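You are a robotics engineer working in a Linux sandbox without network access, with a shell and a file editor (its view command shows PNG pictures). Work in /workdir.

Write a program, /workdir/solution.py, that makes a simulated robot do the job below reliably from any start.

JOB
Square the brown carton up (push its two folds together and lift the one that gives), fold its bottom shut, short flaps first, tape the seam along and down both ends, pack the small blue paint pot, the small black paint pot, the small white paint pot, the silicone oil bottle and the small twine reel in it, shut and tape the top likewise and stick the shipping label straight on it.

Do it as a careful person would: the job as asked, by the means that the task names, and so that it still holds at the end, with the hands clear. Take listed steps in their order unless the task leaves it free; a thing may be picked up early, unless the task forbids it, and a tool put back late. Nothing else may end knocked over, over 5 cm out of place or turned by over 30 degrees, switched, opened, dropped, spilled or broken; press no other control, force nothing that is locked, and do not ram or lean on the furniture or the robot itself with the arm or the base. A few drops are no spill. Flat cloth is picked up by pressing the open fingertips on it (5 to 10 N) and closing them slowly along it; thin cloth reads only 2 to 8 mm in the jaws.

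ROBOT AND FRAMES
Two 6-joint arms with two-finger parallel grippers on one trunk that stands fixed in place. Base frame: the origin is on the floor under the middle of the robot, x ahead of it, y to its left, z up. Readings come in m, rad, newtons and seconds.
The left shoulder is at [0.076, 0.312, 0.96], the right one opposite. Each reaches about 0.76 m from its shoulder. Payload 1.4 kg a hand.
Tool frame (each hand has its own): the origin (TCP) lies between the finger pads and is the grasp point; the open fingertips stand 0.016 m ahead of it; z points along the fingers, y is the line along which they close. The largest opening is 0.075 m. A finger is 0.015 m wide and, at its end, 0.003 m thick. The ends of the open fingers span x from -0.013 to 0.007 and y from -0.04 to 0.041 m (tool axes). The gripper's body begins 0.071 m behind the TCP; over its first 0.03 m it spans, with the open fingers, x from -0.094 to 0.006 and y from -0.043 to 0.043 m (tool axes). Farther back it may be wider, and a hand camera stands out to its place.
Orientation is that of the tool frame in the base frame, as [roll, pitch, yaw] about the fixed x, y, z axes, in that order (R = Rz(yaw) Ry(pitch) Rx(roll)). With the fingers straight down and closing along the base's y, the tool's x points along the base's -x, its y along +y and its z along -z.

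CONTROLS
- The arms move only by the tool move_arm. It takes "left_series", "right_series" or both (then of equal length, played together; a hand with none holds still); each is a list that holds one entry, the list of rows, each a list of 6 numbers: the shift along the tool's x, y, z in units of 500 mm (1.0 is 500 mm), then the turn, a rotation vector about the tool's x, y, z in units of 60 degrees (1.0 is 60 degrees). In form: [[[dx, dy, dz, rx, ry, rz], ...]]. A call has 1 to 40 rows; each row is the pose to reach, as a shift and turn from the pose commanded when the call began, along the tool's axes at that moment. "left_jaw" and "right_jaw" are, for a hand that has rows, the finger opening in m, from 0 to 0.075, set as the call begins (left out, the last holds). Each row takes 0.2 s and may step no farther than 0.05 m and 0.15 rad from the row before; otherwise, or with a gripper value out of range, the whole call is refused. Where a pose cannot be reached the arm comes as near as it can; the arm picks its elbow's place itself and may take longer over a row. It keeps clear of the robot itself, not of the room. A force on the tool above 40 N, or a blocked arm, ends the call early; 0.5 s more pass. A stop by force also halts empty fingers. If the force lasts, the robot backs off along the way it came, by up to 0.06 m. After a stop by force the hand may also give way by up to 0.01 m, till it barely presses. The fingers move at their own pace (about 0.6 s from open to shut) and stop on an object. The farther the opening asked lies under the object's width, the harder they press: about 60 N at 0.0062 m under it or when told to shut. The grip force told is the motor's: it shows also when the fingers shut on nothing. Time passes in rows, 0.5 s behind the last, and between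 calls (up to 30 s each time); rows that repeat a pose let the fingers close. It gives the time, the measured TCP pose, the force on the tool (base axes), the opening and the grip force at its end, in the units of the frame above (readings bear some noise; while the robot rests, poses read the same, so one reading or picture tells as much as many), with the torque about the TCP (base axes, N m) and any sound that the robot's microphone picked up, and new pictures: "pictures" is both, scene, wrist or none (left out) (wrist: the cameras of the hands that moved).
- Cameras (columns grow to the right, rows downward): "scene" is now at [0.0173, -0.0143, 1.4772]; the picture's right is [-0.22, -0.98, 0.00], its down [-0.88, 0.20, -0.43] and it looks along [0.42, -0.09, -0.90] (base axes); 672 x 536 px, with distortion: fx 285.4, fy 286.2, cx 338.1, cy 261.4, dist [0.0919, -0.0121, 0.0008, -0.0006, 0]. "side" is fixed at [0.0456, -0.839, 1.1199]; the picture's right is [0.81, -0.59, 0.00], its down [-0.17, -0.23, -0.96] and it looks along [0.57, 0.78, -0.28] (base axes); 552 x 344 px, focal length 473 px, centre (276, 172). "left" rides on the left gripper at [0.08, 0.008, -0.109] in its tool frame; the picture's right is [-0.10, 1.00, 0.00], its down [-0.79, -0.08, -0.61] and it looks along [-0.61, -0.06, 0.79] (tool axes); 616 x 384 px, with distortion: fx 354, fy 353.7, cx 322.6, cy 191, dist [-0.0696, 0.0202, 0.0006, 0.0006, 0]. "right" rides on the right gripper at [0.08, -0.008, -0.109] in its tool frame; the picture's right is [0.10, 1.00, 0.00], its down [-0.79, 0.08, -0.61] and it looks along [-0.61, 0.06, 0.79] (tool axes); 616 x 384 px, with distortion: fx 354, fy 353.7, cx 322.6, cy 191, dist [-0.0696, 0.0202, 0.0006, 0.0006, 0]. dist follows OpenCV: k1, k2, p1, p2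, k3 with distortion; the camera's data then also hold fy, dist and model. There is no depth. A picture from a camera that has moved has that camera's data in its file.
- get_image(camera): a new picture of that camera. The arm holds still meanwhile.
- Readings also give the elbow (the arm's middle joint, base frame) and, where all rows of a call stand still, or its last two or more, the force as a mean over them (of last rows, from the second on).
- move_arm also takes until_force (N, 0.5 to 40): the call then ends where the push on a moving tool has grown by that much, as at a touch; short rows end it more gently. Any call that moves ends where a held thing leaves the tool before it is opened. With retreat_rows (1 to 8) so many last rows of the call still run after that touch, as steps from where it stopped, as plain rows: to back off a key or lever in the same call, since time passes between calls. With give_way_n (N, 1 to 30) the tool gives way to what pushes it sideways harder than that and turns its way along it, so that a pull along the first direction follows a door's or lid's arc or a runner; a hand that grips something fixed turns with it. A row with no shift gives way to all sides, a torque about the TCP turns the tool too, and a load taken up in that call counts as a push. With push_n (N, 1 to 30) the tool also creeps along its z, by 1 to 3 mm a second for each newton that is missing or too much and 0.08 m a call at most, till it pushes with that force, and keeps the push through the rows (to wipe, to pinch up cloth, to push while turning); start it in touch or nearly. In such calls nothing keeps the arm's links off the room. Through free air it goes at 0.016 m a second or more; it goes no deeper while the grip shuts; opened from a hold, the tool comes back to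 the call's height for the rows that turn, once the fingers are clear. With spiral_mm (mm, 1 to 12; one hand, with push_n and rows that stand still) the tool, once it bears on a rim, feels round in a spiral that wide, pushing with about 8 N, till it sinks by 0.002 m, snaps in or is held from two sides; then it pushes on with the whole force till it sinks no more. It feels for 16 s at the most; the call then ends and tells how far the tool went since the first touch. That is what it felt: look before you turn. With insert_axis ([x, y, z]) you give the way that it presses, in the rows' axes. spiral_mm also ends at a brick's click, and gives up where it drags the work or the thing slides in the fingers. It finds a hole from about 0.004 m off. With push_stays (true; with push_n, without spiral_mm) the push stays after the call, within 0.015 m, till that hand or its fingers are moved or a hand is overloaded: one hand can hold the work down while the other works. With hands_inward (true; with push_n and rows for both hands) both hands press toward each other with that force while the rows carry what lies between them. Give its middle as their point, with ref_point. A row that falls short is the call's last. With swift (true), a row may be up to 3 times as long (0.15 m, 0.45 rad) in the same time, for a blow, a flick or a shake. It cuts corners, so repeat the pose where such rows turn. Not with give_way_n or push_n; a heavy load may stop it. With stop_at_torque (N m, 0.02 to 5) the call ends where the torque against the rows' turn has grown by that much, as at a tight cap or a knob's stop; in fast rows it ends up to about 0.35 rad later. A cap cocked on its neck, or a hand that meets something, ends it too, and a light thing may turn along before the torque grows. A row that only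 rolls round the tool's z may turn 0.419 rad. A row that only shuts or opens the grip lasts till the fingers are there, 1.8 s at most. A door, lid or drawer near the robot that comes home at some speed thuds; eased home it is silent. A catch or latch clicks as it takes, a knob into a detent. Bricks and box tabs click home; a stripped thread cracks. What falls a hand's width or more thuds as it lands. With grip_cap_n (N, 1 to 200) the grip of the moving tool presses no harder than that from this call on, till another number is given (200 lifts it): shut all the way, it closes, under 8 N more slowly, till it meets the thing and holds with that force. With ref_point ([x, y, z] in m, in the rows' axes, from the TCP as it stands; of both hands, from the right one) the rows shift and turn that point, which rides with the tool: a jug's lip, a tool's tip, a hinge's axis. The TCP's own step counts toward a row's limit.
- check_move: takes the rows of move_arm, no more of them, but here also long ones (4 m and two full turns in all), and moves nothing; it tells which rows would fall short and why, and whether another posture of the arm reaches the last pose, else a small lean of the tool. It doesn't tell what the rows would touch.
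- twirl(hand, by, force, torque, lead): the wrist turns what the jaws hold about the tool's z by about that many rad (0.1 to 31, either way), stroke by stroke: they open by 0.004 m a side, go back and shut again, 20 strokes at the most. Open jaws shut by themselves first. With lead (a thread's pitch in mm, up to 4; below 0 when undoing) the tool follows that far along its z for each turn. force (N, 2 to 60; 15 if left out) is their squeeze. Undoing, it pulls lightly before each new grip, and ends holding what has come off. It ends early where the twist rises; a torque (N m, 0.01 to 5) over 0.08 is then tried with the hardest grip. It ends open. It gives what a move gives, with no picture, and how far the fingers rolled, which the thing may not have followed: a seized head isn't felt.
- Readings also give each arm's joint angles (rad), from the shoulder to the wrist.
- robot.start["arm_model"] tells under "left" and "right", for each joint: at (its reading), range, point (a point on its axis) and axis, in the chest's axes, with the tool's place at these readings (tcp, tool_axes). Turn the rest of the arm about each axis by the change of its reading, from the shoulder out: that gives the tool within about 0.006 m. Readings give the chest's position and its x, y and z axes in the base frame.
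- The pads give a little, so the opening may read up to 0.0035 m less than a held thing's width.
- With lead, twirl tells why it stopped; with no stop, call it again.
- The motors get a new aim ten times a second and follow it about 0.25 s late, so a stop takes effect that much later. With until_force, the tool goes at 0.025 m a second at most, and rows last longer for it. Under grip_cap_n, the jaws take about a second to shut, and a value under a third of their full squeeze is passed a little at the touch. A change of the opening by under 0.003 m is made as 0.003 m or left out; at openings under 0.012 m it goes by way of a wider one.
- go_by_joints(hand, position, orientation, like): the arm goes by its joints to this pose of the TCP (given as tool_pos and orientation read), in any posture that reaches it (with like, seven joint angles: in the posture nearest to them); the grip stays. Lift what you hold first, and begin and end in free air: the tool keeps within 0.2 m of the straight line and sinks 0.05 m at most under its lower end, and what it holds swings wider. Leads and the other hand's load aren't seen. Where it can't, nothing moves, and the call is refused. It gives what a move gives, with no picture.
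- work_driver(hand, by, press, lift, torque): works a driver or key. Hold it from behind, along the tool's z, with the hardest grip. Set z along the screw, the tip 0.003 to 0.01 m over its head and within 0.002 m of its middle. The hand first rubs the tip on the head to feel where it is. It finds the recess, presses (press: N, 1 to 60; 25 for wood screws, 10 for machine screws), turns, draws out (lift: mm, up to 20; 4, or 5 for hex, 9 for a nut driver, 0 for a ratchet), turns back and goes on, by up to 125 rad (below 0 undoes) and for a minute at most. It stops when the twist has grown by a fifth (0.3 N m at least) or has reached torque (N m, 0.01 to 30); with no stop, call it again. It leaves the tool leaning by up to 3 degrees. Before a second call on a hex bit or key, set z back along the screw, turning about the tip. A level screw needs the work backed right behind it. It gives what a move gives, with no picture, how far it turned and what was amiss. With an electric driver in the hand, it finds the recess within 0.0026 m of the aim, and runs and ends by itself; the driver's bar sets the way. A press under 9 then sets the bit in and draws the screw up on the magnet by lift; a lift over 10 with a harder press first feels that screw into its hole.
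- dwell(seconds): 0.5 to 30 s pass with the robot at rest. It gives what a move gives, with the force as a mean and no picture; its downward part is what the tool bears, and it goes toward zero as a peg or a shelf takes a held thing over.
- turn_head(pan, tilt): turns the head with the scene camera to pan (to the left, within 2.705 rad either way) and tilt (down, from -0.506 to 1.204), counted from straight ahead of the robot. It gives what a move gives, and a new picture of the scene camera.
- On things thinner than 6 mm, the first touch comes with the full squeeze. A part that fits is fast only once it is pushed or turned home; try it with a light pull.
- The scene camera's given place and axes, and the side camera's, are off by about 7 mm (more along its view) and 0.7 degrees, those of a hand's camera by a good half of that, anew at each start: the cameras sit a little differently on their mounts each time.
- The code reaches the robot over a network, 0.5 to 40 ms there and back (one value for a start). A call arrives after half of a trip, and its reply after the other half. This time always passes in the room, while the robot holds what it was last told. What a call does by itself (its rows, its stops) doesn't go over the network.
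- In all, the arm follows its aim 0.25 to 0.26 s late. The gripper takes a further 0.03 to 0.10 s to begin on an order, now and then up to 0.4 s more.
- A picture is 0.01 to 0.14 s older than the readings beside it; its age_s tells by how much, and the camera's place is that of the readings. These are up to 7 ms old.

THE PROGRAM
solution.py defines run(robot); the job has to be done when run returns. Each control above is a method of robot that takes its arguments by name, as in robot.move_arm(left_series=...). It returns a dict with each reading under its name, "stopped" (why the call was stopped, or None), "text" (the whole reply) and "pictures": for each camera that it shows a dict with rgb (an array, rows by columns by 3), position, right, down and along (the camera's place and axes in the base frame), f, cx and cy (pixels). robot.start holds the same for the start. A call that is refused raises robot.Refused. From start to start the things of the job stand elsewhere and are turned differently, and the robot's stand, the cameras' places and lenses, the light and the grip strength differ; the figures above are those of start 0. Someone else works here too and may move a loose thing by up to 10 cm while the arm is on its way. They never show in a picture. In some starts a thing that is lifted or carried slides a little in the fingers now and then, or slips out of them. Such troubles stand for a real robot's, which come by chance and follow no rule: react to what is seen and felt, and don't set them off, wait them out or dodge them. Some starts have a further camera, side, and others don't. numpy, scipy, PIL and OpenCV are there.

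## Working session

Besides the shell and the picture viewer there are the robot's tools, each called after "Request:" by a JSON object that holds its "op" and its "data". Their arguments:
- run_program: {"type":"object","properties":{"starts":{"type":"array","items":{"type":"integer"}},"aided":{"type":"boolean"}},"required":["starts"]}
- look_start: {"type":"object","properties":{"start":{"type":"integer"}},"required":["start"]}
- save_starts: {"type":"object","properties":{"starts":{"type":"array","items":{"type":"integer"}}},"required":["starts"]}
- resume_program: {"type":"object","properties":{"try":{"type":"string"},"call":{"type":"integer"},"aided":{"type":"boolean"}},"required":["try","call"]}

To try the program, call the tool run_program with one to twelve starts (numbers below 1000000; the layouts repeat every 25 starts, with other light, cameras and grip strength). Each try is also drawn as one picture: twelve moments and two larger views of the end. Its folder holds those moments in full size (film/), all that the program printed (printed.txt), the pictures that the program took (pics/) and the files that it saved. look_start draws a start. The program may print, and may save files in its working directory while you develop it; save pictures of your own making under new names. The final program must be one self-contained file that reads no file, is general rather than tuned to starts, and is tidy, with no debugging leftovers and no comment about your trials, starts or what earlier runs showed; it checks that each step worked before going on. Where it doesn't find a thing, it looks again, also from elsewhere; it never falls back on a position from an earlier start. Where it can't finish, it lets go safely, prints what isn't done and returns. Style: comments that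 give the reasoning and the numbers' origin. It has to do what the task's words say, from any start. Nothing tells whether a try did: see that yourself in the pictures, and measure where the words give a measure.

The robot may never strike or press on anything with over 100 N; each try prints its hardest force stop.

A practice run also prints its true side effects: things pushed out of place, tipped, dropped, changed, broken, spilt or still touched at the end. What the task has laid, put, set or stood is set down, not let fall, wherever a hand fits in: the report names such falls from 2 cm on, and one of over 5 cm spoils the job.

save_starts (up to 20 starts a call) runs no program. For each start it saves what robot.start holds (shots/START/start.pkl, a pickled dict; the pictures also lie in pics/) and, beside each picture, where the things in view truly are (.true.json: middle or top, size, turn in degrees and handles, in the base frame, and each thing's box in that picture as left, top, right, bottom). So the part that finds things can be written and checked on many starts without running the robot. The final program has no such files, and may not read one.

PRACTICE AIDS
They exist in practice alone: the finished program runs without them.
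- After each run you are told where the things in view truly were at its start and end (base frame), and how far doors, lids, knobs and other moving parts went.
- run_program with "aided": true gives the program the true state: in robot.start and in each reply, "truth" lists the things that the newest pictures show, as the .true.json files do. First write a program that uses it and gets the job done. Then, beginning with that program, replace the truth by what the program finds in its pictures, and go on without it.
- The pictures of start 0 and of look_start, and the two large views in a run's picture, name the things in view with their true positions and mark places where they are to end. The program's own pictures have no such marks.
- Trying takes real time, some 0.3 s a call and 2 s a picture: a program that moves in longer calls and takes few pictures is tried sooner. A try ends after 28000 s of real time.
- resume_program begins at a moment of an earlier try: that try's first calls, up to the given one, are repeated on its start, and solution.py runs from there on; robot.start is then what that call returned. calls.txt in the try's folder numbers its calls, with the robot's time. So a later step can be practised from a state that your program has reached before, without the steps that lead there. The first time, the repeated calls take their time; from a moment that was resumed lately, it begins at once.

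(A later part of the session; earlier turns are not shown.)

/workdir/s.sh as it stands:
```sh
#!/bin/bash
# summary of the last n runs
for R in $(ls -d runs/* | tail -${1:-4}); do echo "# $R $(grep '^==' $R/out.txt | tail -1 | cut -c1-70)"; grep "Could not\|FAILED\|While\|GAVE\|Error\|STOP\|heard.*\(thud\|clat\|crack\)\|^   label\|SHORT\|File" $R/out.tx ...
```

Request:
{"op": "run_program", "data": {"starts": [27,35,43,44,45,52,59,67,70,78,84,95], "aided": true}}

```text
start 27: the program ran to its end; ended at 1672 s after 1026 calls; force stops 0; side effects: none; picture: runs/123_start27/film.png
truly, at the start (base frame, m): brown carton middle [0.496, -0.286, 0.742], turned -90.0 degrees; small blue paint pot middle [0.5, 0.083, 0.776], turned -101.0 degrees; brown carton inside top [0.452, -0.286, 0.821], turned -90.0 degrees; small black paint pot middle [0.496, 0.005, 0.776], turned -93.0 degrees; small white paint pot middle [0.492, -0.073, 0.776], turned -85.0 degrees; silicone oil bottle middle [0.418, 0.054, 0.783], turned -93.0 degrees; small twine reel middle [0.414, -0.036, 0.772], turned 87.0 degrees; shipping label middle [0.636, -0.068, 0.815], turned -88.0 degrees; brown carton left bottom flap middle [0.41, -0.258, 0.748], turned to 0.0 degrees (shut 90.0, open 0.0); brown carton front bottom flap middle [0.406, -0.286, 0.742], turned to 0.0 degrees (shut 90.0, open 0.0); brown carton left wall middle [0.496, -0.259, 0.748], turned to 2.0 degrees (shut 90.0, open 0.0); brown carton back bottom flap middle [0.405, -0.441, 0.751], turned to 0.0 degrees (shut 90.0, open 0.0); brown carton right bottom flap middle [0.409, -0.468, 0.744], turned to -0.0 degrees (shut 90.0, open 0.0); brown carton left top flap middle [0.582, -0.259, 0.748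], turned to 0.0 degrees (shut 90.0, open 0.0); brown carton back wall middle [0.495, -0.441, 0.751], turned to 178.0 degrees (shut 90.0, open 0.0); brown carton front top flap middle [0.586, -0.287, 0.742], turned to 0.0 degrees (shut 90.0, open 0.0)
truly, at the end (base frame, m): brown carton middle [0.499, -0.279, 0.792], turned -94.0 degrees; small blue paint pot middle [0.393, -0.193, 0.777], turned 34.0 degrees; brown carton inside top [0.42, -0.273, 0.748], turned -94.0 degrees; small black paint pot middle [0.473, -0.198, 0.777], turned 42.0 degrees; small white paint pot middle [0.378, -0.268, 0.773], turned 40.0 degrees; silicone oil bottle middle [0.436, -0.233, 0.784], turned 37.0 degrees; small twine reel middle [0.463, -0.272, 0.769], turned -66.0 degrees; shipping label middle [0.397, -0.278, 0.845], turned 178.0 degrees
truly, parts that move: brown carton left bottom flap turns from 90 (shut) to 0 (open) degrees: 0 at the start, 0 to 169 on the way, 89.7 at the end; brown carton front bottom flap turns from 90 (shut) to 0 (open) degrees: 0 at the start, -4.7 to 90.4 on the way, 90 at the end; brown carton left wall turns from 90 (shut) to 0 (open) degrees: 2 at the start, 2 to 89.2 on the way, 87.5 at the end; brown carton back bottom flap turns from 90 (shut) to 0 (open) degrees: 0 at the start, -28.8 to 90.4 on the way, 90 at the end; brown carton right bottom flap turns from 90 (shut) to 0 (open) degrees: -0 at the start, -0.6 to 167.4 on the way, 89.7 at the end; brown carton left top flap turns from 90 (shut) to 0 (open) degrees: 0 at the start, 0 to 101.9 on the way, 90 at the end; brown carton back wall turns from 90 (shut) to 0 (open) degrees: 178 at the start, 45 to 178 on the way, 92.5 at the end; brown carton front top flap turns from 90 (shut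) to 0 (open) degrees: 0 at the start, -4.1 to 90.5 on the way, 89.9 at the end

start 35: the program ran to its end; ended at 944 s after 604 calls; force stops 0; side effects: none; picture: runs/123_start35/film.png
truly, at the start (base frame, m): brown carton middle [0.441, -0.098, 0.742], turned -95.0 degrees; small blue paint pot middle [0.412, 0.273, 0.776], turned -98.0 degrees; brown carton inside top [0.397, -0.095, 0.821], turned -95.0 degrees; small black paint pot middle [0.412, 0.195, 0.776], turned -90.0 degrees; small white paint pot middle [0.412, 0.117, 0.776], turned -82.0 degrees; silicone oil bottle middle [0.332, 0.24, 0.783], turned -90.0 degrees; small twine reel middle [0.332, 0.15, 0.772], turned 90.0 degrees; shipping label middle [0.539, 0.19, 0.815], turned -90.0 degrees; brown carton left bottom flap middle [0.358, -0.064, 0.748], turned to 0.0 degrees (shut 90.0, open 0.0); brown carton front bottom flap middle [0.351, -0.091, 0.742], turned to 0.0 degrees (shut 90.0, open 0.0); brown carton left wall middle [0.444, -0.071, 0.748], turned to 2.0 degrees (shut 90.0, open 0.0); order board middle [0.37, 0.195, 0.743], turned -90.0 degrees; brown carton back bottom flap middle [0.339, -0.245, 0.751], turned to 0.0 degrees (shut 90.0, open 0.0); brown carton right bottom flap middle [0.34, -0.273, 0.744], turned to -0.0 degrees (shut 90.0, open 0.0); brown carton back wall middle [0.429, -0.253, 0.751], turned to 178.0 degrees (shut 90.0, open 0.0); brown carton left top flap middle [0.529, -0.078, 0.748], turned to 0.0 degrees (shut 90.0, open 0.0)
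truly, at the end (base frame, m): brown carton middle [0.534, -0.231, 0.869], turned 87.0 degrees; small blue paint pot middle [0.412, 0.273, 0.776], turned -98.0 degrees; brown carton inside top [0.454, -0.227, 0.914], turned 87.0 degrees; small black paint pot middle [0.412, 0.195, 0.776], turned -90.0 degrees; small white paint pot middle [0.412, 0.117, 0.776], turned -82.0 degrees; silicone oil bottle middle [0.332, 0.24, 0.783], turned -90.0 degrees; small twine reel middle [0.332, 0.15, 0.772], turned 90.0 degrees; shipping label middle [0.539, 0.19, 0.815], turned -90.0 degrees
truly, parts that move: brown carton left bottom flap turns from 90 (shut) to 0 (open) degrees: 0 at the start, 0 to 166.3 on the way, 91 at the end; brown carton front bottom flap turns from 90 (shut) to 0 (open) degrees: 0 at the start, -10 to 90.4 on the way, 90.3 at the end; brown carton left wall turns from 90 (shut) to 0 (open) degrees: 2 at the start, 2 to 135 on the way, 87.7 at the end; brown carton back bottom flap turns from 90 (shut) to 0 (open) degrees: 0 at the start, -23.6 to 90.4 on the way, 90.4 at the end; brown carton right bottom flap turns from 90 (shut) to 0 (open) degrees: -0 at the start, -0 to 166.1 on the way, 93.8 at the end; brown carton back wall turns from 90 (shut) to 0 (open) degrees: 178 at the start, 45 to 178 on the way, 92.3 at the end; brown carton left top flap turns from 90 (shut) to 0 (open) degrees: 0 at the start, 0 to 0 on the way, 0 at the end; brown carton right wall turns from 90 (shut) to 0 (open) degrees: 2 at the start, 2 to 135 on the way, 87.7 at the end

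start 43: the program ran to its end; ended at 1884 s after 1184 calls; force stops 0; side effects: none; picture: runs/123_start43/film.png
truly, at the start (base frame, m): brown carton middle [0.511, -0.14, 0.742], turned -92.0 degrees; small blue paint pot middle [0.512, 0.173, 0.776], turned -98.0 degrees; brown carton inside top [0.466, -0.139, 0.821], turned -92.0 degrees; small black paint pot middle [0.512, 0.095, 0.776], turned -90.0 degrees; small white paint pot middle [0.512, 0.017, 0.776], turned -82.0 degrees; silicone oil bottle middle [0.432, 0.14, 0.783], turned -90.0 degrees; small twine reel middle [0.432, 0.05, 0.772], turned 90.0 degrees; shipping label middle [0.639, 0.09, 0.815], turned -90.0 degrees; brown carton left bottom flap middle [0.425, -0.11, 0.748], turned to 0.0 degrees (shut 90.0, open 0.0); brown carton front bottom flap middle [0.421, -0.138, 0.742], turned to -0.0 degrees (shut 90.0, open 0.0); brown carton left wall middle [0.512, -0.113, 0.748], turned to 2.0 degrees (shut 90.0, open 0.0); brown carton back bottom flap middle [0.416, -0.292, 0.751], turned to 0.0 degrees (shut 90.0, open 0.0); brown carton right bottom flap middle [0.419, -0.32, 0.744], turned to -0.0 degrees (shut 90.0, open 0.0); brown carton back wall middle [0.506, -0.295, 0.751], turned to 178.0 degrees (shut 90.0, open 0.0); order board middle [0.47, 0.095, 0.743], turned -90.0 degrees; brown carton left top flap middle [0.598, -0.115, 0.748], turned to 0.0 degrees (shut 90.0, open 0.0)
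truly, at the end (base frame, m): small blue paint pot middle [0.422, -0.139, 0.777], turned 5.0 degrees; brown carton inside top [0.469, -0.215, 0.748], turned -88.0 degrees; small black paint pot middle [0.519, -0.133, 0.777], turned 37.0 degrees; small white paint pot middle [0.432, -0.22, 0.773], turned 39.0 degrees; silicone oil bottle middle [0.481, -0.171, 0.784], turned 14.0 degrees; small twine reel middle [0.498, -0.217, 0.769], turned -136.0 degrees; shipping label middle [0.451, -0.222, 0.845], turned -177.0 degrees
truly, parts that move: brown carton left bottom flap turns from 90 (shut) to 0 (open) degrees: 0 at the start, 0 to 170.5 on the way, 89.7 at the end; brown carton front bottom flap turns from 90 (shut) to 0 (open) degrees: -0 at the start, -9.5 to 90.5 on the way, 90 at the end; brown carton left wall turns from 90 (shut) to 0 (open) degrees: 2 at the start, 2 to 92.9 on the way, 87.5 at the end; brown carton back bottom flap turns from 90 (shut) to 0 (open) degrees: 0 at the start, -26.7 to 90.6 on the way, 90 at the end; brown carton right bottom flap turns from 90 (shut) to 0 (open) degrees: -0 at the start, -1.1 to 171 on the way, 95.2 at the end; brown carton back wall turns from 90 (shut) to 0 (open) degrees: 178 at the start, 45 to 178 on the way, 92.5 at the end; brown carton left top flap turns from 90 (shut) to 0 (open) degrees: 0 at the start, -0.3 to 103 on the way, 90 at the end; brown carton front top flap turns from 90 (shut) to 0 (open) degrees: -0 at the start, -4.9 to 90.5 on the way, 90.1 at the end

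start 44: the program ran to its end; ended at 1323 s after 959 calls; force stops 0; side effects: none; picture: runs/123_start44/film.png
truly, at the start (base frame, m): brown carton middle [0.449, -0.279, 0.742], turned -85.0 degrees; small blue paint pot middle [0.306, -0.103, 0.776], turned 74.0 degrees; brown carton inside top [0.405, -0.283, 0.821], turned -85.0 degrees; small black paint pot middle [0.317, -0.025, 0.776], turned 82.0 degrees; small white paint pot middle [0.328, 0.052, 0.776], turned 90.0 degrees; silicone oil bottle middle [0.39, -0.081, 0.783], turned 82.0 degrees; small twine reel middle [0.403, 0.008, 0.772], turned -98.0 degrees; shipping label middle [0.551, -0.015, 0.815], turned -75.0 degrees; brown carton front bottom flap middle [0.36, -0.288, 0.742], turned to 0.0 degrees (shut 90.0, open 0.0); brown carton left bottom flap middle [0.361, -0.26, 0.748], turned to 0.0 degrees (shut 90.0, open 0.0); brown carton back bottom flap middle [0.374, -0.442, 0.751], turned to 0.0 degrees (shut 90.0, open 0.0); brown carton right bottom flap middle [0.381, -0.469, 0.744], turned to -0.0 degrees (shut 90.0, open 0.0); brown carton left wall middle [0.447, -0.252, 0.748], turned to 2.0 degrees (shut 90.0, open 0.0); brown carton back wall middle [0.464, -0.433, 0.751], turned to 178.0 degrees (shut 90.0, open 0.0); brown carton right wall middle [0.467, -0.461, 0.744], turned to 2.0 degrees (shut 90.0, open 0.0); brown carton left top flap middle [0.533, -0.243, 0.748], turned to 0.0 degrees (shut 90.0, open 0.0)
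truly, at the end (base frame, m): brown carton middle [0.357, -0.301, 0.869], turned -78.0 degrees; small blue paint pot middle [0.306, -0.101, 0.776], turned 72.0 degrees; brown carton inside top [0.435, -0.285, 0.914], turned -78.0 degrees; small black paint pot middle [0.317, -0.025, 0.776], turned 82.0 degrees; small white paint pot middle [0.328, 0.052, 0.776], turned 90.0 degrees; silicone oil bottle middle [0.39, -0.08, 0.783], turned 82.0 degrees; small twine reel middle [0.403, 0.008, 0.772], turned -98.0 degrees; shipping label middle [0.551, -0.015, 0.815], turned -75.0 degrees; red tape gun middle [0.316, -0.715, 0.769], turned 6.0 degrees
truly, parts that move: brown carton front bottom flap turns from 90 (shut) to 0 (open) degrees: 0 at the start, -11.6 to 90.5 on the way, 90.5 at the end; brown carton left bottom flap turns from 90 (shut) to 0 (open) degrees: 0 at the start, 0 to 171.1 on the way, 96 at the end; brown carton back bottom flap turns from 90 (shut) to 0 (open) degrees: 0 at the start, -12.7 to 90.5 on the way, 90.3 at the end; brown carton right bottom flap turns from 90 (shut) to 0 (open) degrees: -0 at the start, -0.1 to 171.5 on the way, 96 at the end; brown carton left wall turns from 90 (shut) to 0 (open) degrees: 2 at the start, 2 to 92.8 on the way, 87.7 at the end; brown carton back wall turns from 90 (shut) to 0 (open) degrees: 178 at the start, 45 to 178 on the way, 92.3 at the end; brown carton right wall turns from 90 (shut) to 0 (open) degrees: 2 at the start, 2 to 135 on the way, 87.7 at the end; brown carton left top flap turns from 90 (shut) to 0 (open) degrees: 0 at the start, 0 to 1.7 on the way, 0.5 at the end

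start 45: the program ran to its end; ended at 744 s after 477 calls; force stops 0; side effects: none; picture: runs/123_start45/film.png
truly, at the start (base frame, m): small blue paint pot middle [0.383, 0.133, 0.776], turned -89.0 degrees; brown carton inside top [0.433, -0.204, 0.821], turned -118.0 degrees; small black paint pot middle [0.396, 0.056, 0.776], turned -81.0 degrees; small white paint pot middle [0.408, -0.021, 0.776], turned -73.0 degrees; silicone oil bottle middle [0.31, 0.088, 0.783], turned -81.0 degrees; small twine reel middle [0.324, -0.001, 0.772], turned 99.0 degrees; shipping label middle [0.516, 0.001, 0.815], turned -87.0 degrees; brown carton back bottom flap middle [0.321, -0.32, 0.751], turned to 0.0 degrees (shut 90.0, open 0.0); order board middle [0.354, 0.049, 0.743], turned -81.0 degrees; brown carton right bottom flap middle [0.311, -0.346, 0.744], turned to -0.0 degrees (shut 90.0, open 0.0); brown carton front bottom flap middle [0.393, -0.183, 0.742], turned to 0.0 degrees (shut 90.0, open 0.0); brown carton left bottom flap middle [0.409, -0.16, 0.748], turned to 0.0 degrees (shut 90.0, open 0.0); brown carton back wall middle [0.4, -0.362, 0.751], turned to 178.0 degrees (shut 90.0, open 0.0); brown carton right wall middle [0.387, -0.386, 0.744], turned to 2.0 degrees (shut 90.0, open 0.0); brown carton left wall middle [0.485, -0.2, 0.748], turned to 2.0 degrees (shut 90.0, open 0.0); brown carton back top flap middle [0.48, -0.404, 0.751], turned to 0.0 degrees (shut 90.0, open 0.0)
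truly, at the end (base frame, m): brown carton middle [0.379, -0.239, 0.869], turned -84.0 degrees; small blue paint pot middle [0.383, 0.133, 0.776], turned -89.0 degrees; brown carton inside top [0.457, -0.23, 0.914], turned -84.0 degrees; small black paint pot middle [0.396, 0.056, 0.776], turned -81.0 degrees; small white paint pot middle [0.408, -0.021, 0.776], turned -73.0 degrees; silicone oil bottle middle [0.31, 0.088, 0.783], turned -81.0 degrees; small twine reel middle [0.324, -0.001, 0.772], turned 99.0 degrees; shipping label middle [0.516, 0.001, 0.815], turned -87.0 degrees
truly, parts that move: brown carton back bottom flap turns from 90 (shut) to 0 (open) degrees: 0 at the start, -20.5 to 90.4 on the way, 53.3 at the end; brown carton right bottom flap turns from 90 (shut) to 0 (open) degrees: -0 at the start, -0 to 171 on the way, 91.6 at the end; brown carton front bottom flap turns from 90 (shut) to 0 (open) degrees: 0 at the start, -5 to 90.5 on the way, 53.4 at the end; brown carton left bottom flap turns from 90 (shut) to 0 (open) degrees: 0 at the start, 0 to 172 on the way, 96.7 at the end; brown carton back wall turns from 90 (shut) to 0 (open) degrees: 178 at the start, 45 to 178 on the way, 92.5 at the end; brown carton right wall turns from 90 (shut) to 0 (open) degrees: 2 at the start, 2 to 135 on the way, 87.6 at the end; brown carton left wall turns from 90 (shut) to 0 (open) degrees: 2 at the start, 2 to 95.4 on the way, 87.5 at the end; brown carton back top flap turns from 90 (shut) to 0 (open) degrees: 0 at the start, -2.3 to 2.2 on the way, 0.9 at the end

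start 52: the program ran to its end; ended at 271 s after 140 calls; force stops 0; side effects: none; picture: runs/123_start52/film.png
truly, at the start (base frame, m): brown carton middle [0.496, -0.286, 0.742], turned -90.0 degrees; small blue paint pot middle [0.5, 0.083, 0.776], turned -101.0 degrees; brown carton inside top [0.452, -0.286, 0.821], turned -90.0 degrees; small black paint pot middle [0.496, 0.005, 0.776], turned -93.0 degrees; small white paint pot middle [0.492, -0.073, 0.776], turned -85.0 degrees; silicone oil bottle middle [0.418, 0.054, 0.783], turned -93.0 degrees; small twine reel middle [0.414, -0.036, 0.772], turned 87.0 degrees; shipping label middle [0.636, -0.068, 0.815], turned -88.0 degrees; brown carton left bottom flap middle [0.41, -0.258, 0.748], turned to 0.0 degrees (shut 90.0, open 0.0); brown carton front bottom flap middle [0.406, -0.286, 0.742], turned to 0.0 degrees (shut 90.0, open 0.0); brown carton left wall middle [0.496, -0.258, 0.748], turned to 2.0 degrees (shut 90.0, open 0.0); brown carton back bottom flap middle [0.405, -0.44, 0.751], turned to 0.0 degrees (shut 90.0, open 0.0); brown carton right bottom flap middle [0.409, -0.468, 0.744], turned to -0.0 degrees (shut 90.0, open 0.0); brown carton back wall middle [0.495, -0.441, 0.751], turned to 178.0 degrees (shut 90.0, open 0.0); brown carton left top flap middle [0.583, -0.259, 0.748], turned to 0.0 degrees (shut 90.0, open 0.0); brown carton front top flap middle [0.586, -0.287, 0.742], turned to 0.0 degrees (shut 90.0, open 0.0)
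truly, at the end (base frame, m): brown carton middle [0.497, -0.167, 0.786], turned -103.0 degrees; small blue paint pot middle [0.5, 0.083, 0.776], turned -101.0 degrees; brown carton inside top [0.446, -0.19, 0.858], turned -103.0 degrees; small black paint pot middle [0.496, 0.005, 0.776], turned -93.0 degrees; small white paint pot middle [0.494, -0.072, 0.776], turned -86.0 degrees; silicone oil bottle middle [0.418, 0.054, 0.783], turned -93.0 degrees; small twine reel middle [0.414, -0.036, 0.772], turned 87.0 degrees; shipping label middle [0.636, -0.068, 0.815], turned -88.0 degrees
truly, parts that move: brown carton left bottom flap turns from 90 (shut) to 0 (open) degrees: 0 at the start, 0 to 10 on the way, 0.7 at the end; brown carton front bottom flap turns from 90 (shut) to 0 (open) degrees: 0 at the start, 0 to 0.9 on the way, 0.9 at the end; brown carton left wall turns from 90 (shut) to 0 (open) degrees: 2 at the start, 2 to 86 on the way, 28.5 at the end; brown carton back bottom flap turns from 90 (shut) to 0 (open) degrees: 0 at the start, 0 to 0.5 on the way, 0.4 at the end; brown carton right bottom flap turns from 90 (shut) to 0 (open) degrees: -0 at the start, -0.1 to 1.2 on the way, 1.2 at the end; brown carton back wall turns from 90 (shut) to 0 (open) degrees: 178 at the start, 94 to 178 on the way, 151.5 at the end; brown carton left top flap turns from 90 (shut) to 0 (open) degrees: 0 at the start, 0 to 0.2 on the way, 0.2 at the end; brown carton front top flap turns from 90 (shut) to 0 (open) degrees: 0 at the start, 0 to 0.1 on the way, 0.1 at the end

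start 59: the program ran to its end; ended at 1136 s after 738 calls; force stops 0; side effects: none; picture: runs/123_start59/film.png
truly, at the start (base frame, m): brown carton middle [0.49, -0.248, 0.742], turned -97.0 degrees; small blue paint pot middle [0.492, 0.117, 0.776], turned -97.0 degrees; brown carton inside top [0.446, -0.242, 0.821], turned -97.0 degrees; small black paint pot middle [0.493, 0.039, 0.776], turned -89.0 degrees; small white paint pot middle [0.495, -0.039, 0.776], turned -81.0 degrees; silicone oil bottle middle [0.412, 0.083, 0.783], turned -89.0 degrees; small twine reel middle [0.414, -0.007, 0.772], turned 91.0 degrees; shipping label middle [0.604, -0.026, 0.815], turned -94.0 degrees; brown carton left bottom flap middle [0.408, -0.209, 0.748], turned to 0.0 degrees (shut 90.0, open 0.0); brown carton front bottom flap middle [0.401, -0.236, 0.742], turned to 0.0 degrees (shut 90.0, open 0.0); brown carton back bottom flap middle [0.381, -0.389, 0.751], turned to 0.0 degrees (shut 90.0, open 0.0); brown carton left wall middle [0.494, -0.22, 0.748], turned to 2.0 degrees (shut 90.0, open 0.0); brown carton right bottom flap middle [0.381, -0.417, 0.744], turned to -0.0 degrees (shut 90.0, open 0.0); brown carton back wall middle [0.47, -0.401, 0.751], turned to 178.0 degrees (shut 90.0, open 0.0); brown carton right wall middle [0.467, -0.429, 0.744], turned to 2.0 degrees (shut 90.0, open 0.0); brown carton left top flap middle [0.579, -0.231, 0.748], turned to 0.0 degrees (shut 90.0, open 0.0)
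truly, at the end (base frame, m): brown carton middle [0.533, -0.236, 0.869], turned 87.0 degrees; small blue paint pot middle [0.492, 0.117, 0.776], turned -97.0 degrees; brown carton inside top [0.453, -0.231, 0.914], turned 87.0 degrees; small black paint pot middle [0.493, 0.039, 0.776], turned -89.0 degrees; small white paint pot middle [0.495, -0.039, 0.776], turned -81.0 degrees; silicone oil bottle middle [0.412, 0.083, 0.783], turned -89.0 degrees; small twine reel middle [0.414, -0.007, 0.772], turned 91.0 degrees; shipping label middle [0.604, -0.026, 0.815], turned -94.0 degrees; red tape gun middle [0.322, -0.752, 0.769], turned 5.0 degrees
truly, parts that move: brown carton left bottom flap turns from 90 (shut) to 0 (open) degrees: 0 at the start, 0 to 172 on the way, 97.1 at the end; brown carton front bottom flap turns from 90 (shut) to 0 (open) degrees: 0 at the start, -7.6 to 90.6 on the way, 90.2 at the end; brown carton back bottom flap turns from 90 (shut) to 0 (open) degrees: 0 at the start, -25.9 to 90.6 on the way, 90.6 at the end; brown carton left wall turns from 90 (shut) to 0 (open) degrees: 2 at the start, 2 to 94.3 on the way, 88.6 at the end; brown carton right bottom flap turns from 90 (shut) to 0 (open) degrees: -0 at the start, -0 to 171.5 on the way, 96.5 at the end; brown carton back wall turns from 90 (shut) to 0 (open) degrees: 178 at the start, 45 to 178 on the way, 91.4 at the end; brown carton right wall turns from 90 (shut) to 0 (open) degrees: 2 at the start, 2 to 135 on the way, 88.6 at the end; brown carton left top flap turns from 90 (shut) to 0 (open) degrees: 0 at the start, -1.1 to 1.3 on the way, -0.6 at the end

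start 67: the program ran to its end; ended at 2299 s after 1629 calls; force stops 0; side effects: none; picture: runs/123_start67/film.png
truly, at the start (base frame, m): brown carton middle [0.524, -0.232, 0.742], turned -87.0 degrees; small blue paint pot middle [0.447, -0.011, 0.776], turned 87.0 degrees; brown carton inside top [0.479, -0.235, 0.821], turned -87.0 degrees; small black paint pot middle [0.44, 0.066, 0.776], turned 95.0 degrees; small white paint pot middle [0.433, 0.144, 0.776], turned 103.0 degrees; silicone oil bottle middle [0.524, 0.029, 0.783], turned 95.0 degrees; small twine reel middle [0.516, 0.118, 0.772], turned -85.0 degrees; shipping label middle [0.666, 0.014, 0.815], turned -94.0 degrees; brown carton left bottom flap middle [0.436, -0.209, 0.748], turned to 0.0 degrees (shut 90.0, open 0.0); brown carton front bottom flap middle [0.434, -0.237, 0.742], turned to 0.0 degrees (shut 90.0, open 0.0); brown carton left wall middle [0.522, -0.205, 0.748], turned to 2.0 degrees (shut 90.0, open 0.0); brown carton back bottom flap middle [0.442, -0.392, 0.751], turned to 0.0 degrees (shut 90.0, open 0.0); order board middle [0.482, 0.07, 0.743], turned 95.0 degrees; brown carton right bottom flap middle [0.448, -0.419, 0.744], turned to -0.0 degrees (shut 90.0, open 0.0); brown carton left top flap middle [0.609, -0.2, 0.748], turned to 0.0 degrees (shut 90.0, open 0.0); brown carton back wall middle [0.532, -0.387, 0.751], turned to 178.0 degrees (shut 90.0, open 0.0)
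truly, at the end (base frame, m): small blue paint pot middle [0.429, -0.142, 0.777], turned -111.0 degrees; brown carton inside top [0.485, -0.219, 0.748], turned -89.0 degrees; small black paint pot middle [0.53, -0.139, 0.777], turned -120.0 degrees; small white paint pot middle [0.438, -0.219, 0.773], turned -142.0 degrees; silicone oil bottle middle [0.494, -0.179, 0.784], turned -147.0 degrees; small twine reel middle [0.51, -0.217, 0.769], turned 22.0 degrees; shipping label middle [0.469, -0.219, 0.846], turned -179.0 degrees
truly, parts that move: brown carton left bottom flap turns from 90 (shut) to 0 (open) degrees: 0 at the start, 0 to 172 on the way, 89.7 at the end; brown carton front bottom flap turns from 90 (shut) to 0 (open) degrees: 0 at the start, -4.3 to 90.6 on the way, 90 at the end; brown carton left wall turns from 90 (shut) to 0 (open) degrees: 2 at the start, 2 to 93.9 on the way, 88.7 at the end; brown carton back bottom flap turns from 90 (shut) to 0 (open) degrees: 0 at the start, -27.7 to 90.5 on the way, 90 at the end; brown carton right bottom flap turns from 90 (shut) to 0 (open) degrees: -0 at the start, -2.7 to 171.2 on the way, 89.7 at the end; brown carton left top flap turns from 90 (shut) to 0 (open) degrees: 0 at the start, -3 to 102.1 on the way, 90 at the end; brown carton back wall turns from 90 (shut) to 0 (open) degrees: 178 at the start, 45 to 178 on the way, 91.3 at the end; brown carton front top flap turns from 90 (shut) to 0 (open) degrees: 0 at the start, -4.9 to 90.4 on the way, 90.1 at the end

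start 70: the program ran to its end; ended at 1662 s after 1039 calls; force stops 0; side effects: none; picture: runs/123_start70/film.png
truly, at the start (base frame, m): brown carton middle [0.473, -0.225, 0.742], turned -118.0 degrees; small blue paint pot middle [0.383, 0.133, 0.776], turned -89.0 degrees; brown carton inside top [0.433, -0.204, 0.821], turned -118.0 degrees; small black paint pot middle [0.396, 0.056, 0.776], turned -81.0 degrees; small white paint pot middle [0.408, -0.021, 0.776], turned -73.0 degrees; silicone oil bottle middle [0.31, 0.088, 0.783], turned -81.0 degrees; small twine reel middle [0.324, -0.001, 0.772], turned 99.0 degrees; shipping label middle [0.516, 0.001, 0.815], turned -87.0 degrees; order board middle [0.354, 0.049, 0.743], turned -81.0 degrees; brown carton left bottom flap middle [0.409, -0.16, 0.748], turned to 0.0 degrees (shut 90.0, open 0.0); brown carton front bottom flap middle [0.393, -0.183, 0.742], turned to 0.0 degrees (shut 90.0, open 0.0); brown carton back bottom flap middle [0.321, -0.32, 0.751], turned to 0.0 degrees (shut 90.0, open 0.0); brown carton right bottom flap middle [0.311, -0.346, 0.744], turned to -0.0 degrees (shut 90.0, open 0.0); brown carton left wall middle [0.485, -0.2, 0.748], turned to 2.0 degrees (shut 90.0, open 0.0); brown carton back wall middle [0.4, -0.362, 0.751], turned to 178.0 degrees (shut 90.0, open 0.0); brown carton right wall middle [0.387, -0.386, 0.744], turned to 2.0 degrees (shut 90.0, open 0.0)
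truly, at the end (base frame, m): brown carton middle [0.53, -0.226, 0.792], turned -89.0 degrees; small blue paint pot middle [0.406, -0.152, 0.777], turned 9.0 degrees; brown carton inside top [0.451, -0.228, 0.748], turned -89.0 degrees; small black paint pot middle [0.486, -0.149, 0.777], turned 47.0 degrees; small white paint pot middle [0.413, -0.227, 0.773], turned 51.0 degrees; silicone oil bottle middle [0.465, -0.191, 0.784], turned 57.0 degrees; small twine reel middle [0.482, -0.225, 0.769], turned -61.0 degrees; shipping label middle [0.427, -0.228, 0.845], turned -178.0 degrees
truly, parts that move: brown carton left bottom flap turns from 90 (shut) to 0 (open) degrees: 0 at the start, 0 to 172 on the way, 89.7 at the end; brown carton front bottom flap turns from 90 (shut) to 0 (open) degrees: 0 at the start, -7.6 to 90.6 on the way, 90 at the end; brown carton back bottom flap turns from 90 (shut) to 0 (open) degrees: 0 at the start, -27.3 to 90.5 on the way, 90 at the end; brown carton right bottom flap turns from 90 (shut) to 0 (open) degrees: -0 at the start, -0 to 168.8 on the way, 92 at the end; brown carton left wall turns from 90 (shut) to 0 (open) degrees: 2 at the start, 2 to 93.5 on the way, 87.7 at the end; brown carton back wall turns from 90 (shut) to 0 (open) degrees: 178 at the start, 45 to 178 on the way, 92.3 at the end; brown carton right wall turns from 90 (shut) to 0 (open) degrees: 2 at the start, 2 to 135 on the way, 87.7 at the end; brown carton left top flap turns from 90 (shut) to 0 (open) degrees: 0 at the start, 0 to 100.9 on the way, 90 at the end

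start 78: the program ran to its end; ended at 962 s after 622 calls; force stops 0; side effects: none; picture: runs/123_start78/film.png
truly, at the start (base frame, m): brown carton middle [0.37, -0.211, 0.742], turned -87.0 degrees; small blue paint pot middle [0.431, 0.11, 0.776], turned -114.0 degrees; brown carton inside top [0.326, -0.213, 0.821], turned -87.0 degrees; small black paint pot middle [0.41, 0.035, 0.776], turned -106.0 degrees; small white paint pot middle [0.389, -0.04, 0.776], turned -98.0 degrees; silicone oil bottle middle [0.345, 0.1, 0.783], turned -106.0 degrees; small twine reel middle [0.321, 0.013, 0.772], turned 74.0 degrees; shipping label middle [0.535, -0.023, 0.815], turned -99.0 degrees; brown carton left bottom flap middle [0.283, -0.188, 0.748], turned to 0.0 degrees (shut 90.0, open 0.0); brown carton left wall middle [0.369, -0.183, 0.748], turned to 2.0 degrees (shut 90.0, open 0.0); brown carton front bottom flap middle [0.28, -0.216, 0.742], turned to 0.0 degrees (shut 90.0, open 0.0); brown carton left top flap middle [0.455, -0.179, 0.748], turned to 0.0 degrees (shut 90.0, open 0.0); brown carton back bottom flap middle [0.289, -0.37, 0.751], turned to 0.0 degrees (shut 90.0, open 0.0); brown carton back wall middle [0.379, -0.365, 0.751], turned to 178.0 degrees (shut 90.0, open 0.0); brown carton front top flap middle [0.46, -0.206, 0.742], turned to 0.0 degrees (shut 90.0, open 0.0); brown carton right bottom flap middle [0.294, -0.398, 0.744], turned to -0.0 degrees (shut 90.0, open 0.0)
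truly, at the end (base frame, m): brown carton middle [0.4, -0.226, 0.869], turned -90.0 degrees; small blue paint pot middle [0.431, 0.11, 0.776], turned -114.0 degrees; brown carton inside top [0.479, -0.226, 0.914], turned -90.0 degrees; small black paint pot middle [0.41, 0.035, 0.776], turned -106.0 degrees; small white paint pot middle [0.389, -0.04, 0.776], turned -98.0 degrees; silicone oil bottle middle [0.345, 0.1, 0.783], turned -106.0 degrees; small twine reel middle [0.321, 0.013, 0.772], turned 74.0 degrees; shipping label middle [0.535, -0.023, 0.815], turned -99.0 degrees; red tape gun middle [0.313, -0.733, 0.769], turned 1.0 degrees
truly, parts that move: brown carton left bottom flap turns from 90 (shut) to 0 (open) degrees: 0 at the start, 0 to 172 on the way, 97.3 at the end; brown carton left wall turns from 90 (shut) to 0 (open) degrees: 2 at the start, 2 to 97 on the way, 88.3 at the end; brown carton front bottom flap turns from 90 (shut) to 0 (open) degrees: 0 at the start, -4.8 to 90.6 on the way, 90.6 at the end; brown carton left top flap turns from 90 (shut) to 0 (open) degrees: 0 at the start, 0 to 0 on the way, -0 at the end; brown carton back bottom flap turns from 90 (shut) to 0 (open) degrees: 0 at the start, -14.1 to 90.5 on the way, 89.3 at the end; brown carton back wall turns from 90 (shut) to 0 (open) degrees: 178 at the start, 45 to 178 on the way, 91.7 at the end; brown carton front top flap turns from 90 (shut) to 0 (open) degrees: 0 at the start, -0.8 to 3.8 on the way, 0.2 at the end; brown carton right bottom flap turns from 90 (shut) to 0 (open) degrees: -0 at the start, -1.2 to 172 on the way, 96.2 at the end

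start 84: the program ran to its end; ended at 1703 s after 1064 calls; force stops 0; side effects: none; picture: runs/123_start84/film.png
truly, at the start (base frame, m): brown carton middle [0.49, -0.247, 0.742], turned -97.0 degrees; small blue paint pot middle [0.492, 0.118, 0.776], turned -97.0 degrees; brown carton inside top [0.446, -0.242, 0.821], turned -97.0 degrees; small black paint pot middle [0.493, 0.04, 0.776], turned -89.0 degrees; small white paint pot middle [0.495, -0.038, 0.776], turned -81.0 degrees; silicone oil bottle middle [0.412, 0.083, 0.783], turned -89.0 degrees; small twine reel middle [0.414, -0.007, 0.772], turned 91.0 degrees; shipping label middle [0.604, -0.026, 0.815], turned -94.0 degrees; brown carton left bottom flap middle [0.409, -0.209, 0.748], turned to 0.0 degrees (shut 90.0, open 0.0); brown carton front bottom flap middle [0.401, -0.236, 0.742], turned to 0.0 degrees (shut 90.0, open 0.0); brown carton left wall middle [0.494, -0.22, 0.748], turned to 2.0 degrees (shut 90.0, open 0.0); brown carton back bottom flap middle [0.381, -0.389, 0.751], turned to 0.0 degrees (shut 90.0, open 0.0); order board middle [0.451, 0.039, 0.743], turned -89.0 degrees; brown carton right bottom flap middle [0.381, -0.417, 0.744], turned to -0.0 degrees (shut 90.0, open 0.0); brown carton back wall middle [0.47, -0.401, 0.751], turned to 178.0 degrees (shut 90.0, open 0.0); brown carton left top flap middle [0.579, -0.231, 0.748], turned to 0.0 degrees (shut 90.0, open 0.0)
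truly, at the end (base frame, m): brown carton middle [0.538, -0.226, 0.792], turned -91.0 degrees; small blue paint pot middle [0.416, -0.152, 0.777], turned 45.0 degrees; brown carton inside top [0.458, -0.225, 0.748], turned -91.0 degrees; small black paint pot middle [0.489, -0.149, 0.777], turned 32.0 degrees; small white paint pot middle [0.415, -0.224, 0.773], turned 72.0 degrees; silicone oil bottle middle [0.473, -0.184, 0.784], turned 32.0 degrees; small twine reel middle [0.493, -0.222, 0.769], turned -102.0 degrees; shipping label middle [0.441, -0.223, 0.845], turned 179.0 degrees
truly, parts that move: brown carton left bottom flap turns from 90 (shut) to 0 (open) degrees: 0 at the start, 0 to 169.7 on the way, 89.7 at the end; brown carton front bottom flap turns from 90 (shut) to 0 (open) degrees: 0 at the start, -4.2 to 90.4 on the way, 90 at the end; brown carton left wall turns from 90 (shut) to 0 (open) degrees: 2 at the start, 2 to 95.5 on the way, 87.5 at the end; brown carton back bottom flap turns from 90 (shut) to 0 (open) degrees: 0 at the start, -13.2 to 90.5 on the way, 90 at the end; brown carton right bottom flap turns from 90 (shut) to 0 (open) degrees: -0 at the start, -0.9 to 172 on the way, 95.2 at the end; brown carton back wall turns from 90 (shut) to 0 (open) degrees: 178 at the start, 45 to 178 on the way, 92.5 at the end; brown carton left top flap turns from 90 (shut) to 0 (open) degrees: 0 at the start, 0 to 102.6 on the way, 90 at the end; brown carton front top flap turns from 90 (shut) to 0 (open) degrees: 0 at the start, -4.5 to 90.5 on the way, 90.2 at the end

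start 95: the program ran to its end; ended at 1806 s after 1130 calls; force stops 0; side effects: none; picture: runs/123_start95/film.png
truly, at the start (base frame, m): brown carton middle [0.472, -0.225, 0.742], turned -118.0 degrees; small blue paint pot middle [0.384, 0.133, 0.776], turned -89.0 degrees; brown carton inside top [0.433, -0.204, 0.821], turned -118.0 degrees; small black paint pot middle [0.396, 0.056, 0.776], turned -81.0 degrees; small white paint pot middle [0.408, -0.021, 0.776], turned -73.0 degrees; silicone oil bottle middle [0.31, 0.088, 0.783], turned -81.0 degrees; small twine reel middle [0.324, -0.001, 0.772], turned 99.0 degrees; shipping label middle [0.516, 0.001, 0.815], turned -87.0 degrees; order board middle [0.354, 0.049, 0.743], turned -81.0 degrees; brown carton left bottom flap middle [0.409, -0.16, 0.748], turned to 0.0 degrees (shut 90.0, open 0.0); brown carton front bottom flap middle [0.393, -0.183, 0.742], turned to 0.0 degrees (shut 90.0, open 0.0); brown carton back bottom flap middle [0.321, -0.32, 0.751], turned to 0.0 degrees (shut 90.0, open 0.0); brown carton right bottom flap middle [0.311, -0.346, 0.744], turned to -0.0 degrees (shut 90.0, open 0.0); brown carton left wall middle [0.485, -0.2, 0.748], turned to 2.0 degrees (shut 90.0, open 0.0); brown carton back wall middle [0.4, -0.362, 0.751], turned to 178.0 degrees (shut 90.0, open 0.0); label feeder middle [0.542, 0.002, 0.777], turned -87.0 degrees
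truly, at the end (base frame, m): brown carton middle [0.515, -0.237, 0.792], turned -95.0 degrees; small blue paint pot middle [0.412, -0.152, 0.777], turned 31.0 degrees; brown carton inside top [0.436, -0.23, 0.748], turned -95.0 degrees; small black paint pot middle [0.477, -0.157, 0.777], turned 41.0 degrees; small white paint pot middle [0.399, -0.231, 0.773], turned 57.0 degrees; silicone oil bottle middle [0.456, -0.192, 0.784], turned 52.0 degrees; small twine reel middle [0.474, -0.238, 0.769], turned -69.0 degrees; shipping label middle [0.407, -0.23, 0.845], turned 175.0 degrees
truly, parts that move: brown carton left bottom flap turns from 90 (shut) to 0 (open) degrees: 0 at the start, 0 to 172 on the way, 89.7 at the end; brown carton front bottom flap turns from 90 (shut) to 0 (open) degrees: 0 at the start, -4.8 to 90.6 on the way, 90 at the end; brown carton back bottom flap turns from 90 (shut) to 0 (open) degrees: 0 at the start, -13.7 to 90.6 on the way, 90 at the end; brown carton right bottom flap turns from 90 (shut) to 0 (open) degrees: -0 at the start, -1.1 to 172 on the way, 96.3 at the end; brown carton left wall turns from 90 (shut) to 0 (open) degrees: 2 at the start, 2 to 94.2 on the way, 87.5 at the end; brown carton back wall turns from 90 (shut) to 0 (open) degrees: 178 at the start, 45 to 178 on the way, 92.5 at the end; brown carton right wall turns from 90 (shut) to 0 (open) degrees: 2 at the start, 2 to 135 on the way, 87.5 at the end; brown carton left top flap turns from 90 (shut) to 0 (open) degrees: 0 at the start, 0 to 102.3 on the way, 89.9 at the end
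```

```bash
cd /workdir; N=22 W=190 ./s.sh 12
```

```text
# runs/123_start27 == 1026 t1672 (1470s) DONE
   label [-2.  0.] 0.9
# runs/123_start35 == 495 t784 (677s) tape the second half of the bottom seam
Could not tape the first half of the bottom seam: the tape does not cover the seam.
FAILED 372 ['tape_half:2071', 'check_tape:2086']
    heard 521 thud
    DEV 521 right 175mm 63deg [ 0.33 -0.52  0.49 -0.53 -0.04 -0.62] 24 STOP
Could not tape the second half of the bottom seam: a move ended early: stopped in row 16 (right hand): the held thing left the tool; the commanded pose is now the measured one.
FAILED 521 ['tape_half:2048', 'travel:461', 'play:515']
Could not tape the second half of the bottom seam: the tape gun is not to be seen.
FAILED 548 ['tape_half:2047', 'take_gun:1391', 'approach:1242', 'locate:1385', 'track:1238', 'find:1227']
Could not tape the second half of the bottom seam: the tape gun is not to be seen.
FAILED 574 ['tape_half:2047', 'take_gun:1391', 'approach:1242', 'locate:1385', 'track:1238', 'find:1227']
Could not tape the second half of the bottom seam: the tape gun is not to be seen.
FAILED 600 ['tape_half:2047', 'take_gun:1391', 'approach:1242', 'locate:1385', 'track:1238', 'find:1227']
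GAVE UP
# runs/123_start43 == 1184 t1884 (1695s) DONE
Could not tape the first half of the bottom seam: the tape does not cover the seam.
FAILED 361 ['tape_half:2071', 'check_tape:2086']
Could not tape the first half of the bottom seam: the tape does not cover the seam.
FAILED 434 ['tape_half:2071', 'check_tape:2086']
   label [-4. -5.] 1.2
# runs/123_start44 == 916 t1148 (1014s) turn the carton round for the rest of the bottom 
Could not turn the carton round for the rest of the bottom seam: the left arm finds no way to [ 0.31 -0.28  0.89].
FAILED 919 ['turn_round:2369', 'place_carton:2591', 'place_carton:2365', 'wring:2307', 'approach:1244', 'hover:2304', 'travel:463']
Could not turn the carton round for the rest of the bottom seam: the left arm finds no way to [ 0.31 -0.28  0.89].
FAILED 931 ['turn_round:2369', 'place_carton:2591', 'place_carton:2365', 'wring:2307', 'approach:1244', 'hover:2304', 'travel:463']
Could not turn the carton round for the rest of the bottom seam: the left arm finds no way to [ 0.31 -0.28  0.89].
FAILED 943 ['turn_round:2369', 'place_carton:2591', 'place_carton:2365', 'wring:2307', 'approach:1244', 'hover:2304', 'travel:463']
Could not turn the carton round for the rest of the bottom seam: the left arm finds no way to [ 0.31 -0.28  0.89].
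FAILED 955 ['turn_round:2369', 'place_carton:2591', 'place_carton:2365', 'wring:2307', 'approach:1244', 'hover:2304', 'travel:463']
GAVE UP
# runs/123_start45 == 289 t441 (402s) tape the first half of the bottom seam
    heard 337 thud
Could not tape the first half of the bottom seam: a move ended early: stopped in row 29 (right hand): the held thing left the tool; the commanded pose is now the measured one.
FAILED 337 ['tape_half:2048', 'travel:461', 'play:515']
Could not tape the first half of the bottom seam: the tape gun is not to be seen.
FAILED 379 ['tape_half:2047', 'take_gun:1391', 'approach:1242', 'locate:1385', 'track:1238', 'find:1227']
Could not tape the first half of the bottom seam: the tape gun is not to be seen.
FAILED 431 ['tape_half:2047', 'take_gun:1391', 'approach:1242', 'locate:1385', 'track:1238', 'find:1227']
Could not tape the first half of the bottom seam: the tape gun is not to be seen.
FAILED 472 ['tape_half:2047', 'take_gun:1391', 'approach:1242', 'locate:1385', 'track:1238', 'find:1227']
GAVE UP
# runs/123_start52 == 57 t115 (151s) square the carton up
Could not square the carton up: the carton has tilted instead of opening.
FAILED 85 ['square_up:1723', 'push_folds:1702']
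Could not square the carton up: the carton is not to be seen.
FAILED 131 ['square_up:1726', 'locate_lying:1257', 'track:1238', 'find:1227']
Could not square the carton up: the carton is not to be seen.
FAILED 135 ['take_stock:2485', 'see_open_carton:1348']
Could not square the carton up: the carton is not to be seen.
FAILED 138 ['take_stock:2485', 'see_open_carton:1348']
GAVE UP
# runs/123_start59 == 443 t696 (600s) tape the second half of the bottom seam
Could not tape the second half of the bottom seam: the tape does not cover the seam.
FAILED 511 ['tape_half:2071', 'check_tape:2086']
Could not tape the second half of the bottom seam: the tape does not cover the seam.
FAILED 586 ['tape_half:2071', 'check_tape:2086']
Could not tape the second half of the bottom seam: the tape does not cover the seam.
FAILED 661 ['tape_half:2071', 'check_tape:2086']
Could not tape the second half of the bottom seam: the tape does not cover the seam.
FAILED 736 ['tape_half:2071', 'check_tape:2086']
GAVE UP
# runs/123_start67 == 1629 t2299 (1925s) DONE
Could not tape the first half of the bottom seam: the long flaps do not go down.
FAILED 853 ['tape_half:2046', 'hold_flaps:2015', 'press_flaps:1998']
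   label [ 1. -8.] 1.0
# runs/123_start70 == 1039 t1662 (1483s) DONE
   label [2. 1.] 1.7
# runs/123_start78 == 276 t415 (386s) tape the first half of the bottom seam
Could not tape the first half of the bottom seam: the tape does not cover the seam.
FAILED 371 ['tape_half:2071', 'check_tape:2086']
Could not tape the first half of the bottom seam: the tape does not cover the seam.
FAILED 471 ['tape_half:2071', 'check_tape:2086']
Could not tape the first half of the bottom seam: the tape does not cover the seam.
FAILED 545 ['tape_half:2071', 'check_tape:2086']
Could not tape the first half of the bottom seam: the tape does not cover the seam.
FAILED 620 ['tape_half:2071', 'check_tape:2086']
GAVE UP
# runs/123_start84 == 1064 t1703 (1551s) DONE
   label [ 4. -6.] 0.8
# runs/123_start95 == 1130 t1806 (1565s) DONE
Could not fold the bottom flaps: the flap has slipped past the fingers.
FAILED 245 ['fold_flaps:1972', '<lambda>:1965', 'crease_flap:1895']
    STOP 354 ['right'] stopped in row 1 (right hand): the arm was blocked (hand on something outside); the comman
    DEV 354 right 101mm 20deg [0.   0.04 0.05 0.26 0.01 0.02] 1 STOP
Could not tape the first half of the bottom seam: a move ended early: stopped in row 1 (right hand): the arm was blocked (hand on something outside); the commanded pose is now the measured o
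FAILED 354 ['tape_half:2046', 'hold_flaps:2015', 'press_flaps:1995', 'lead:445', 'play:515']
Could not tape the first half of the bottom seam: the long flaps do not go down.
FAILED 376 ['tape_half:2046', 'hold_flaps:2015', 'press_flaps:1998']
    SHORT 645 right hand out of reach, approached as far as the arm can row 18 (row 18: joint 4 at its end (1 is at the shoulder); short by 0.016 m and 0.07 rad)
   label [-0.  7.] 0.5
```

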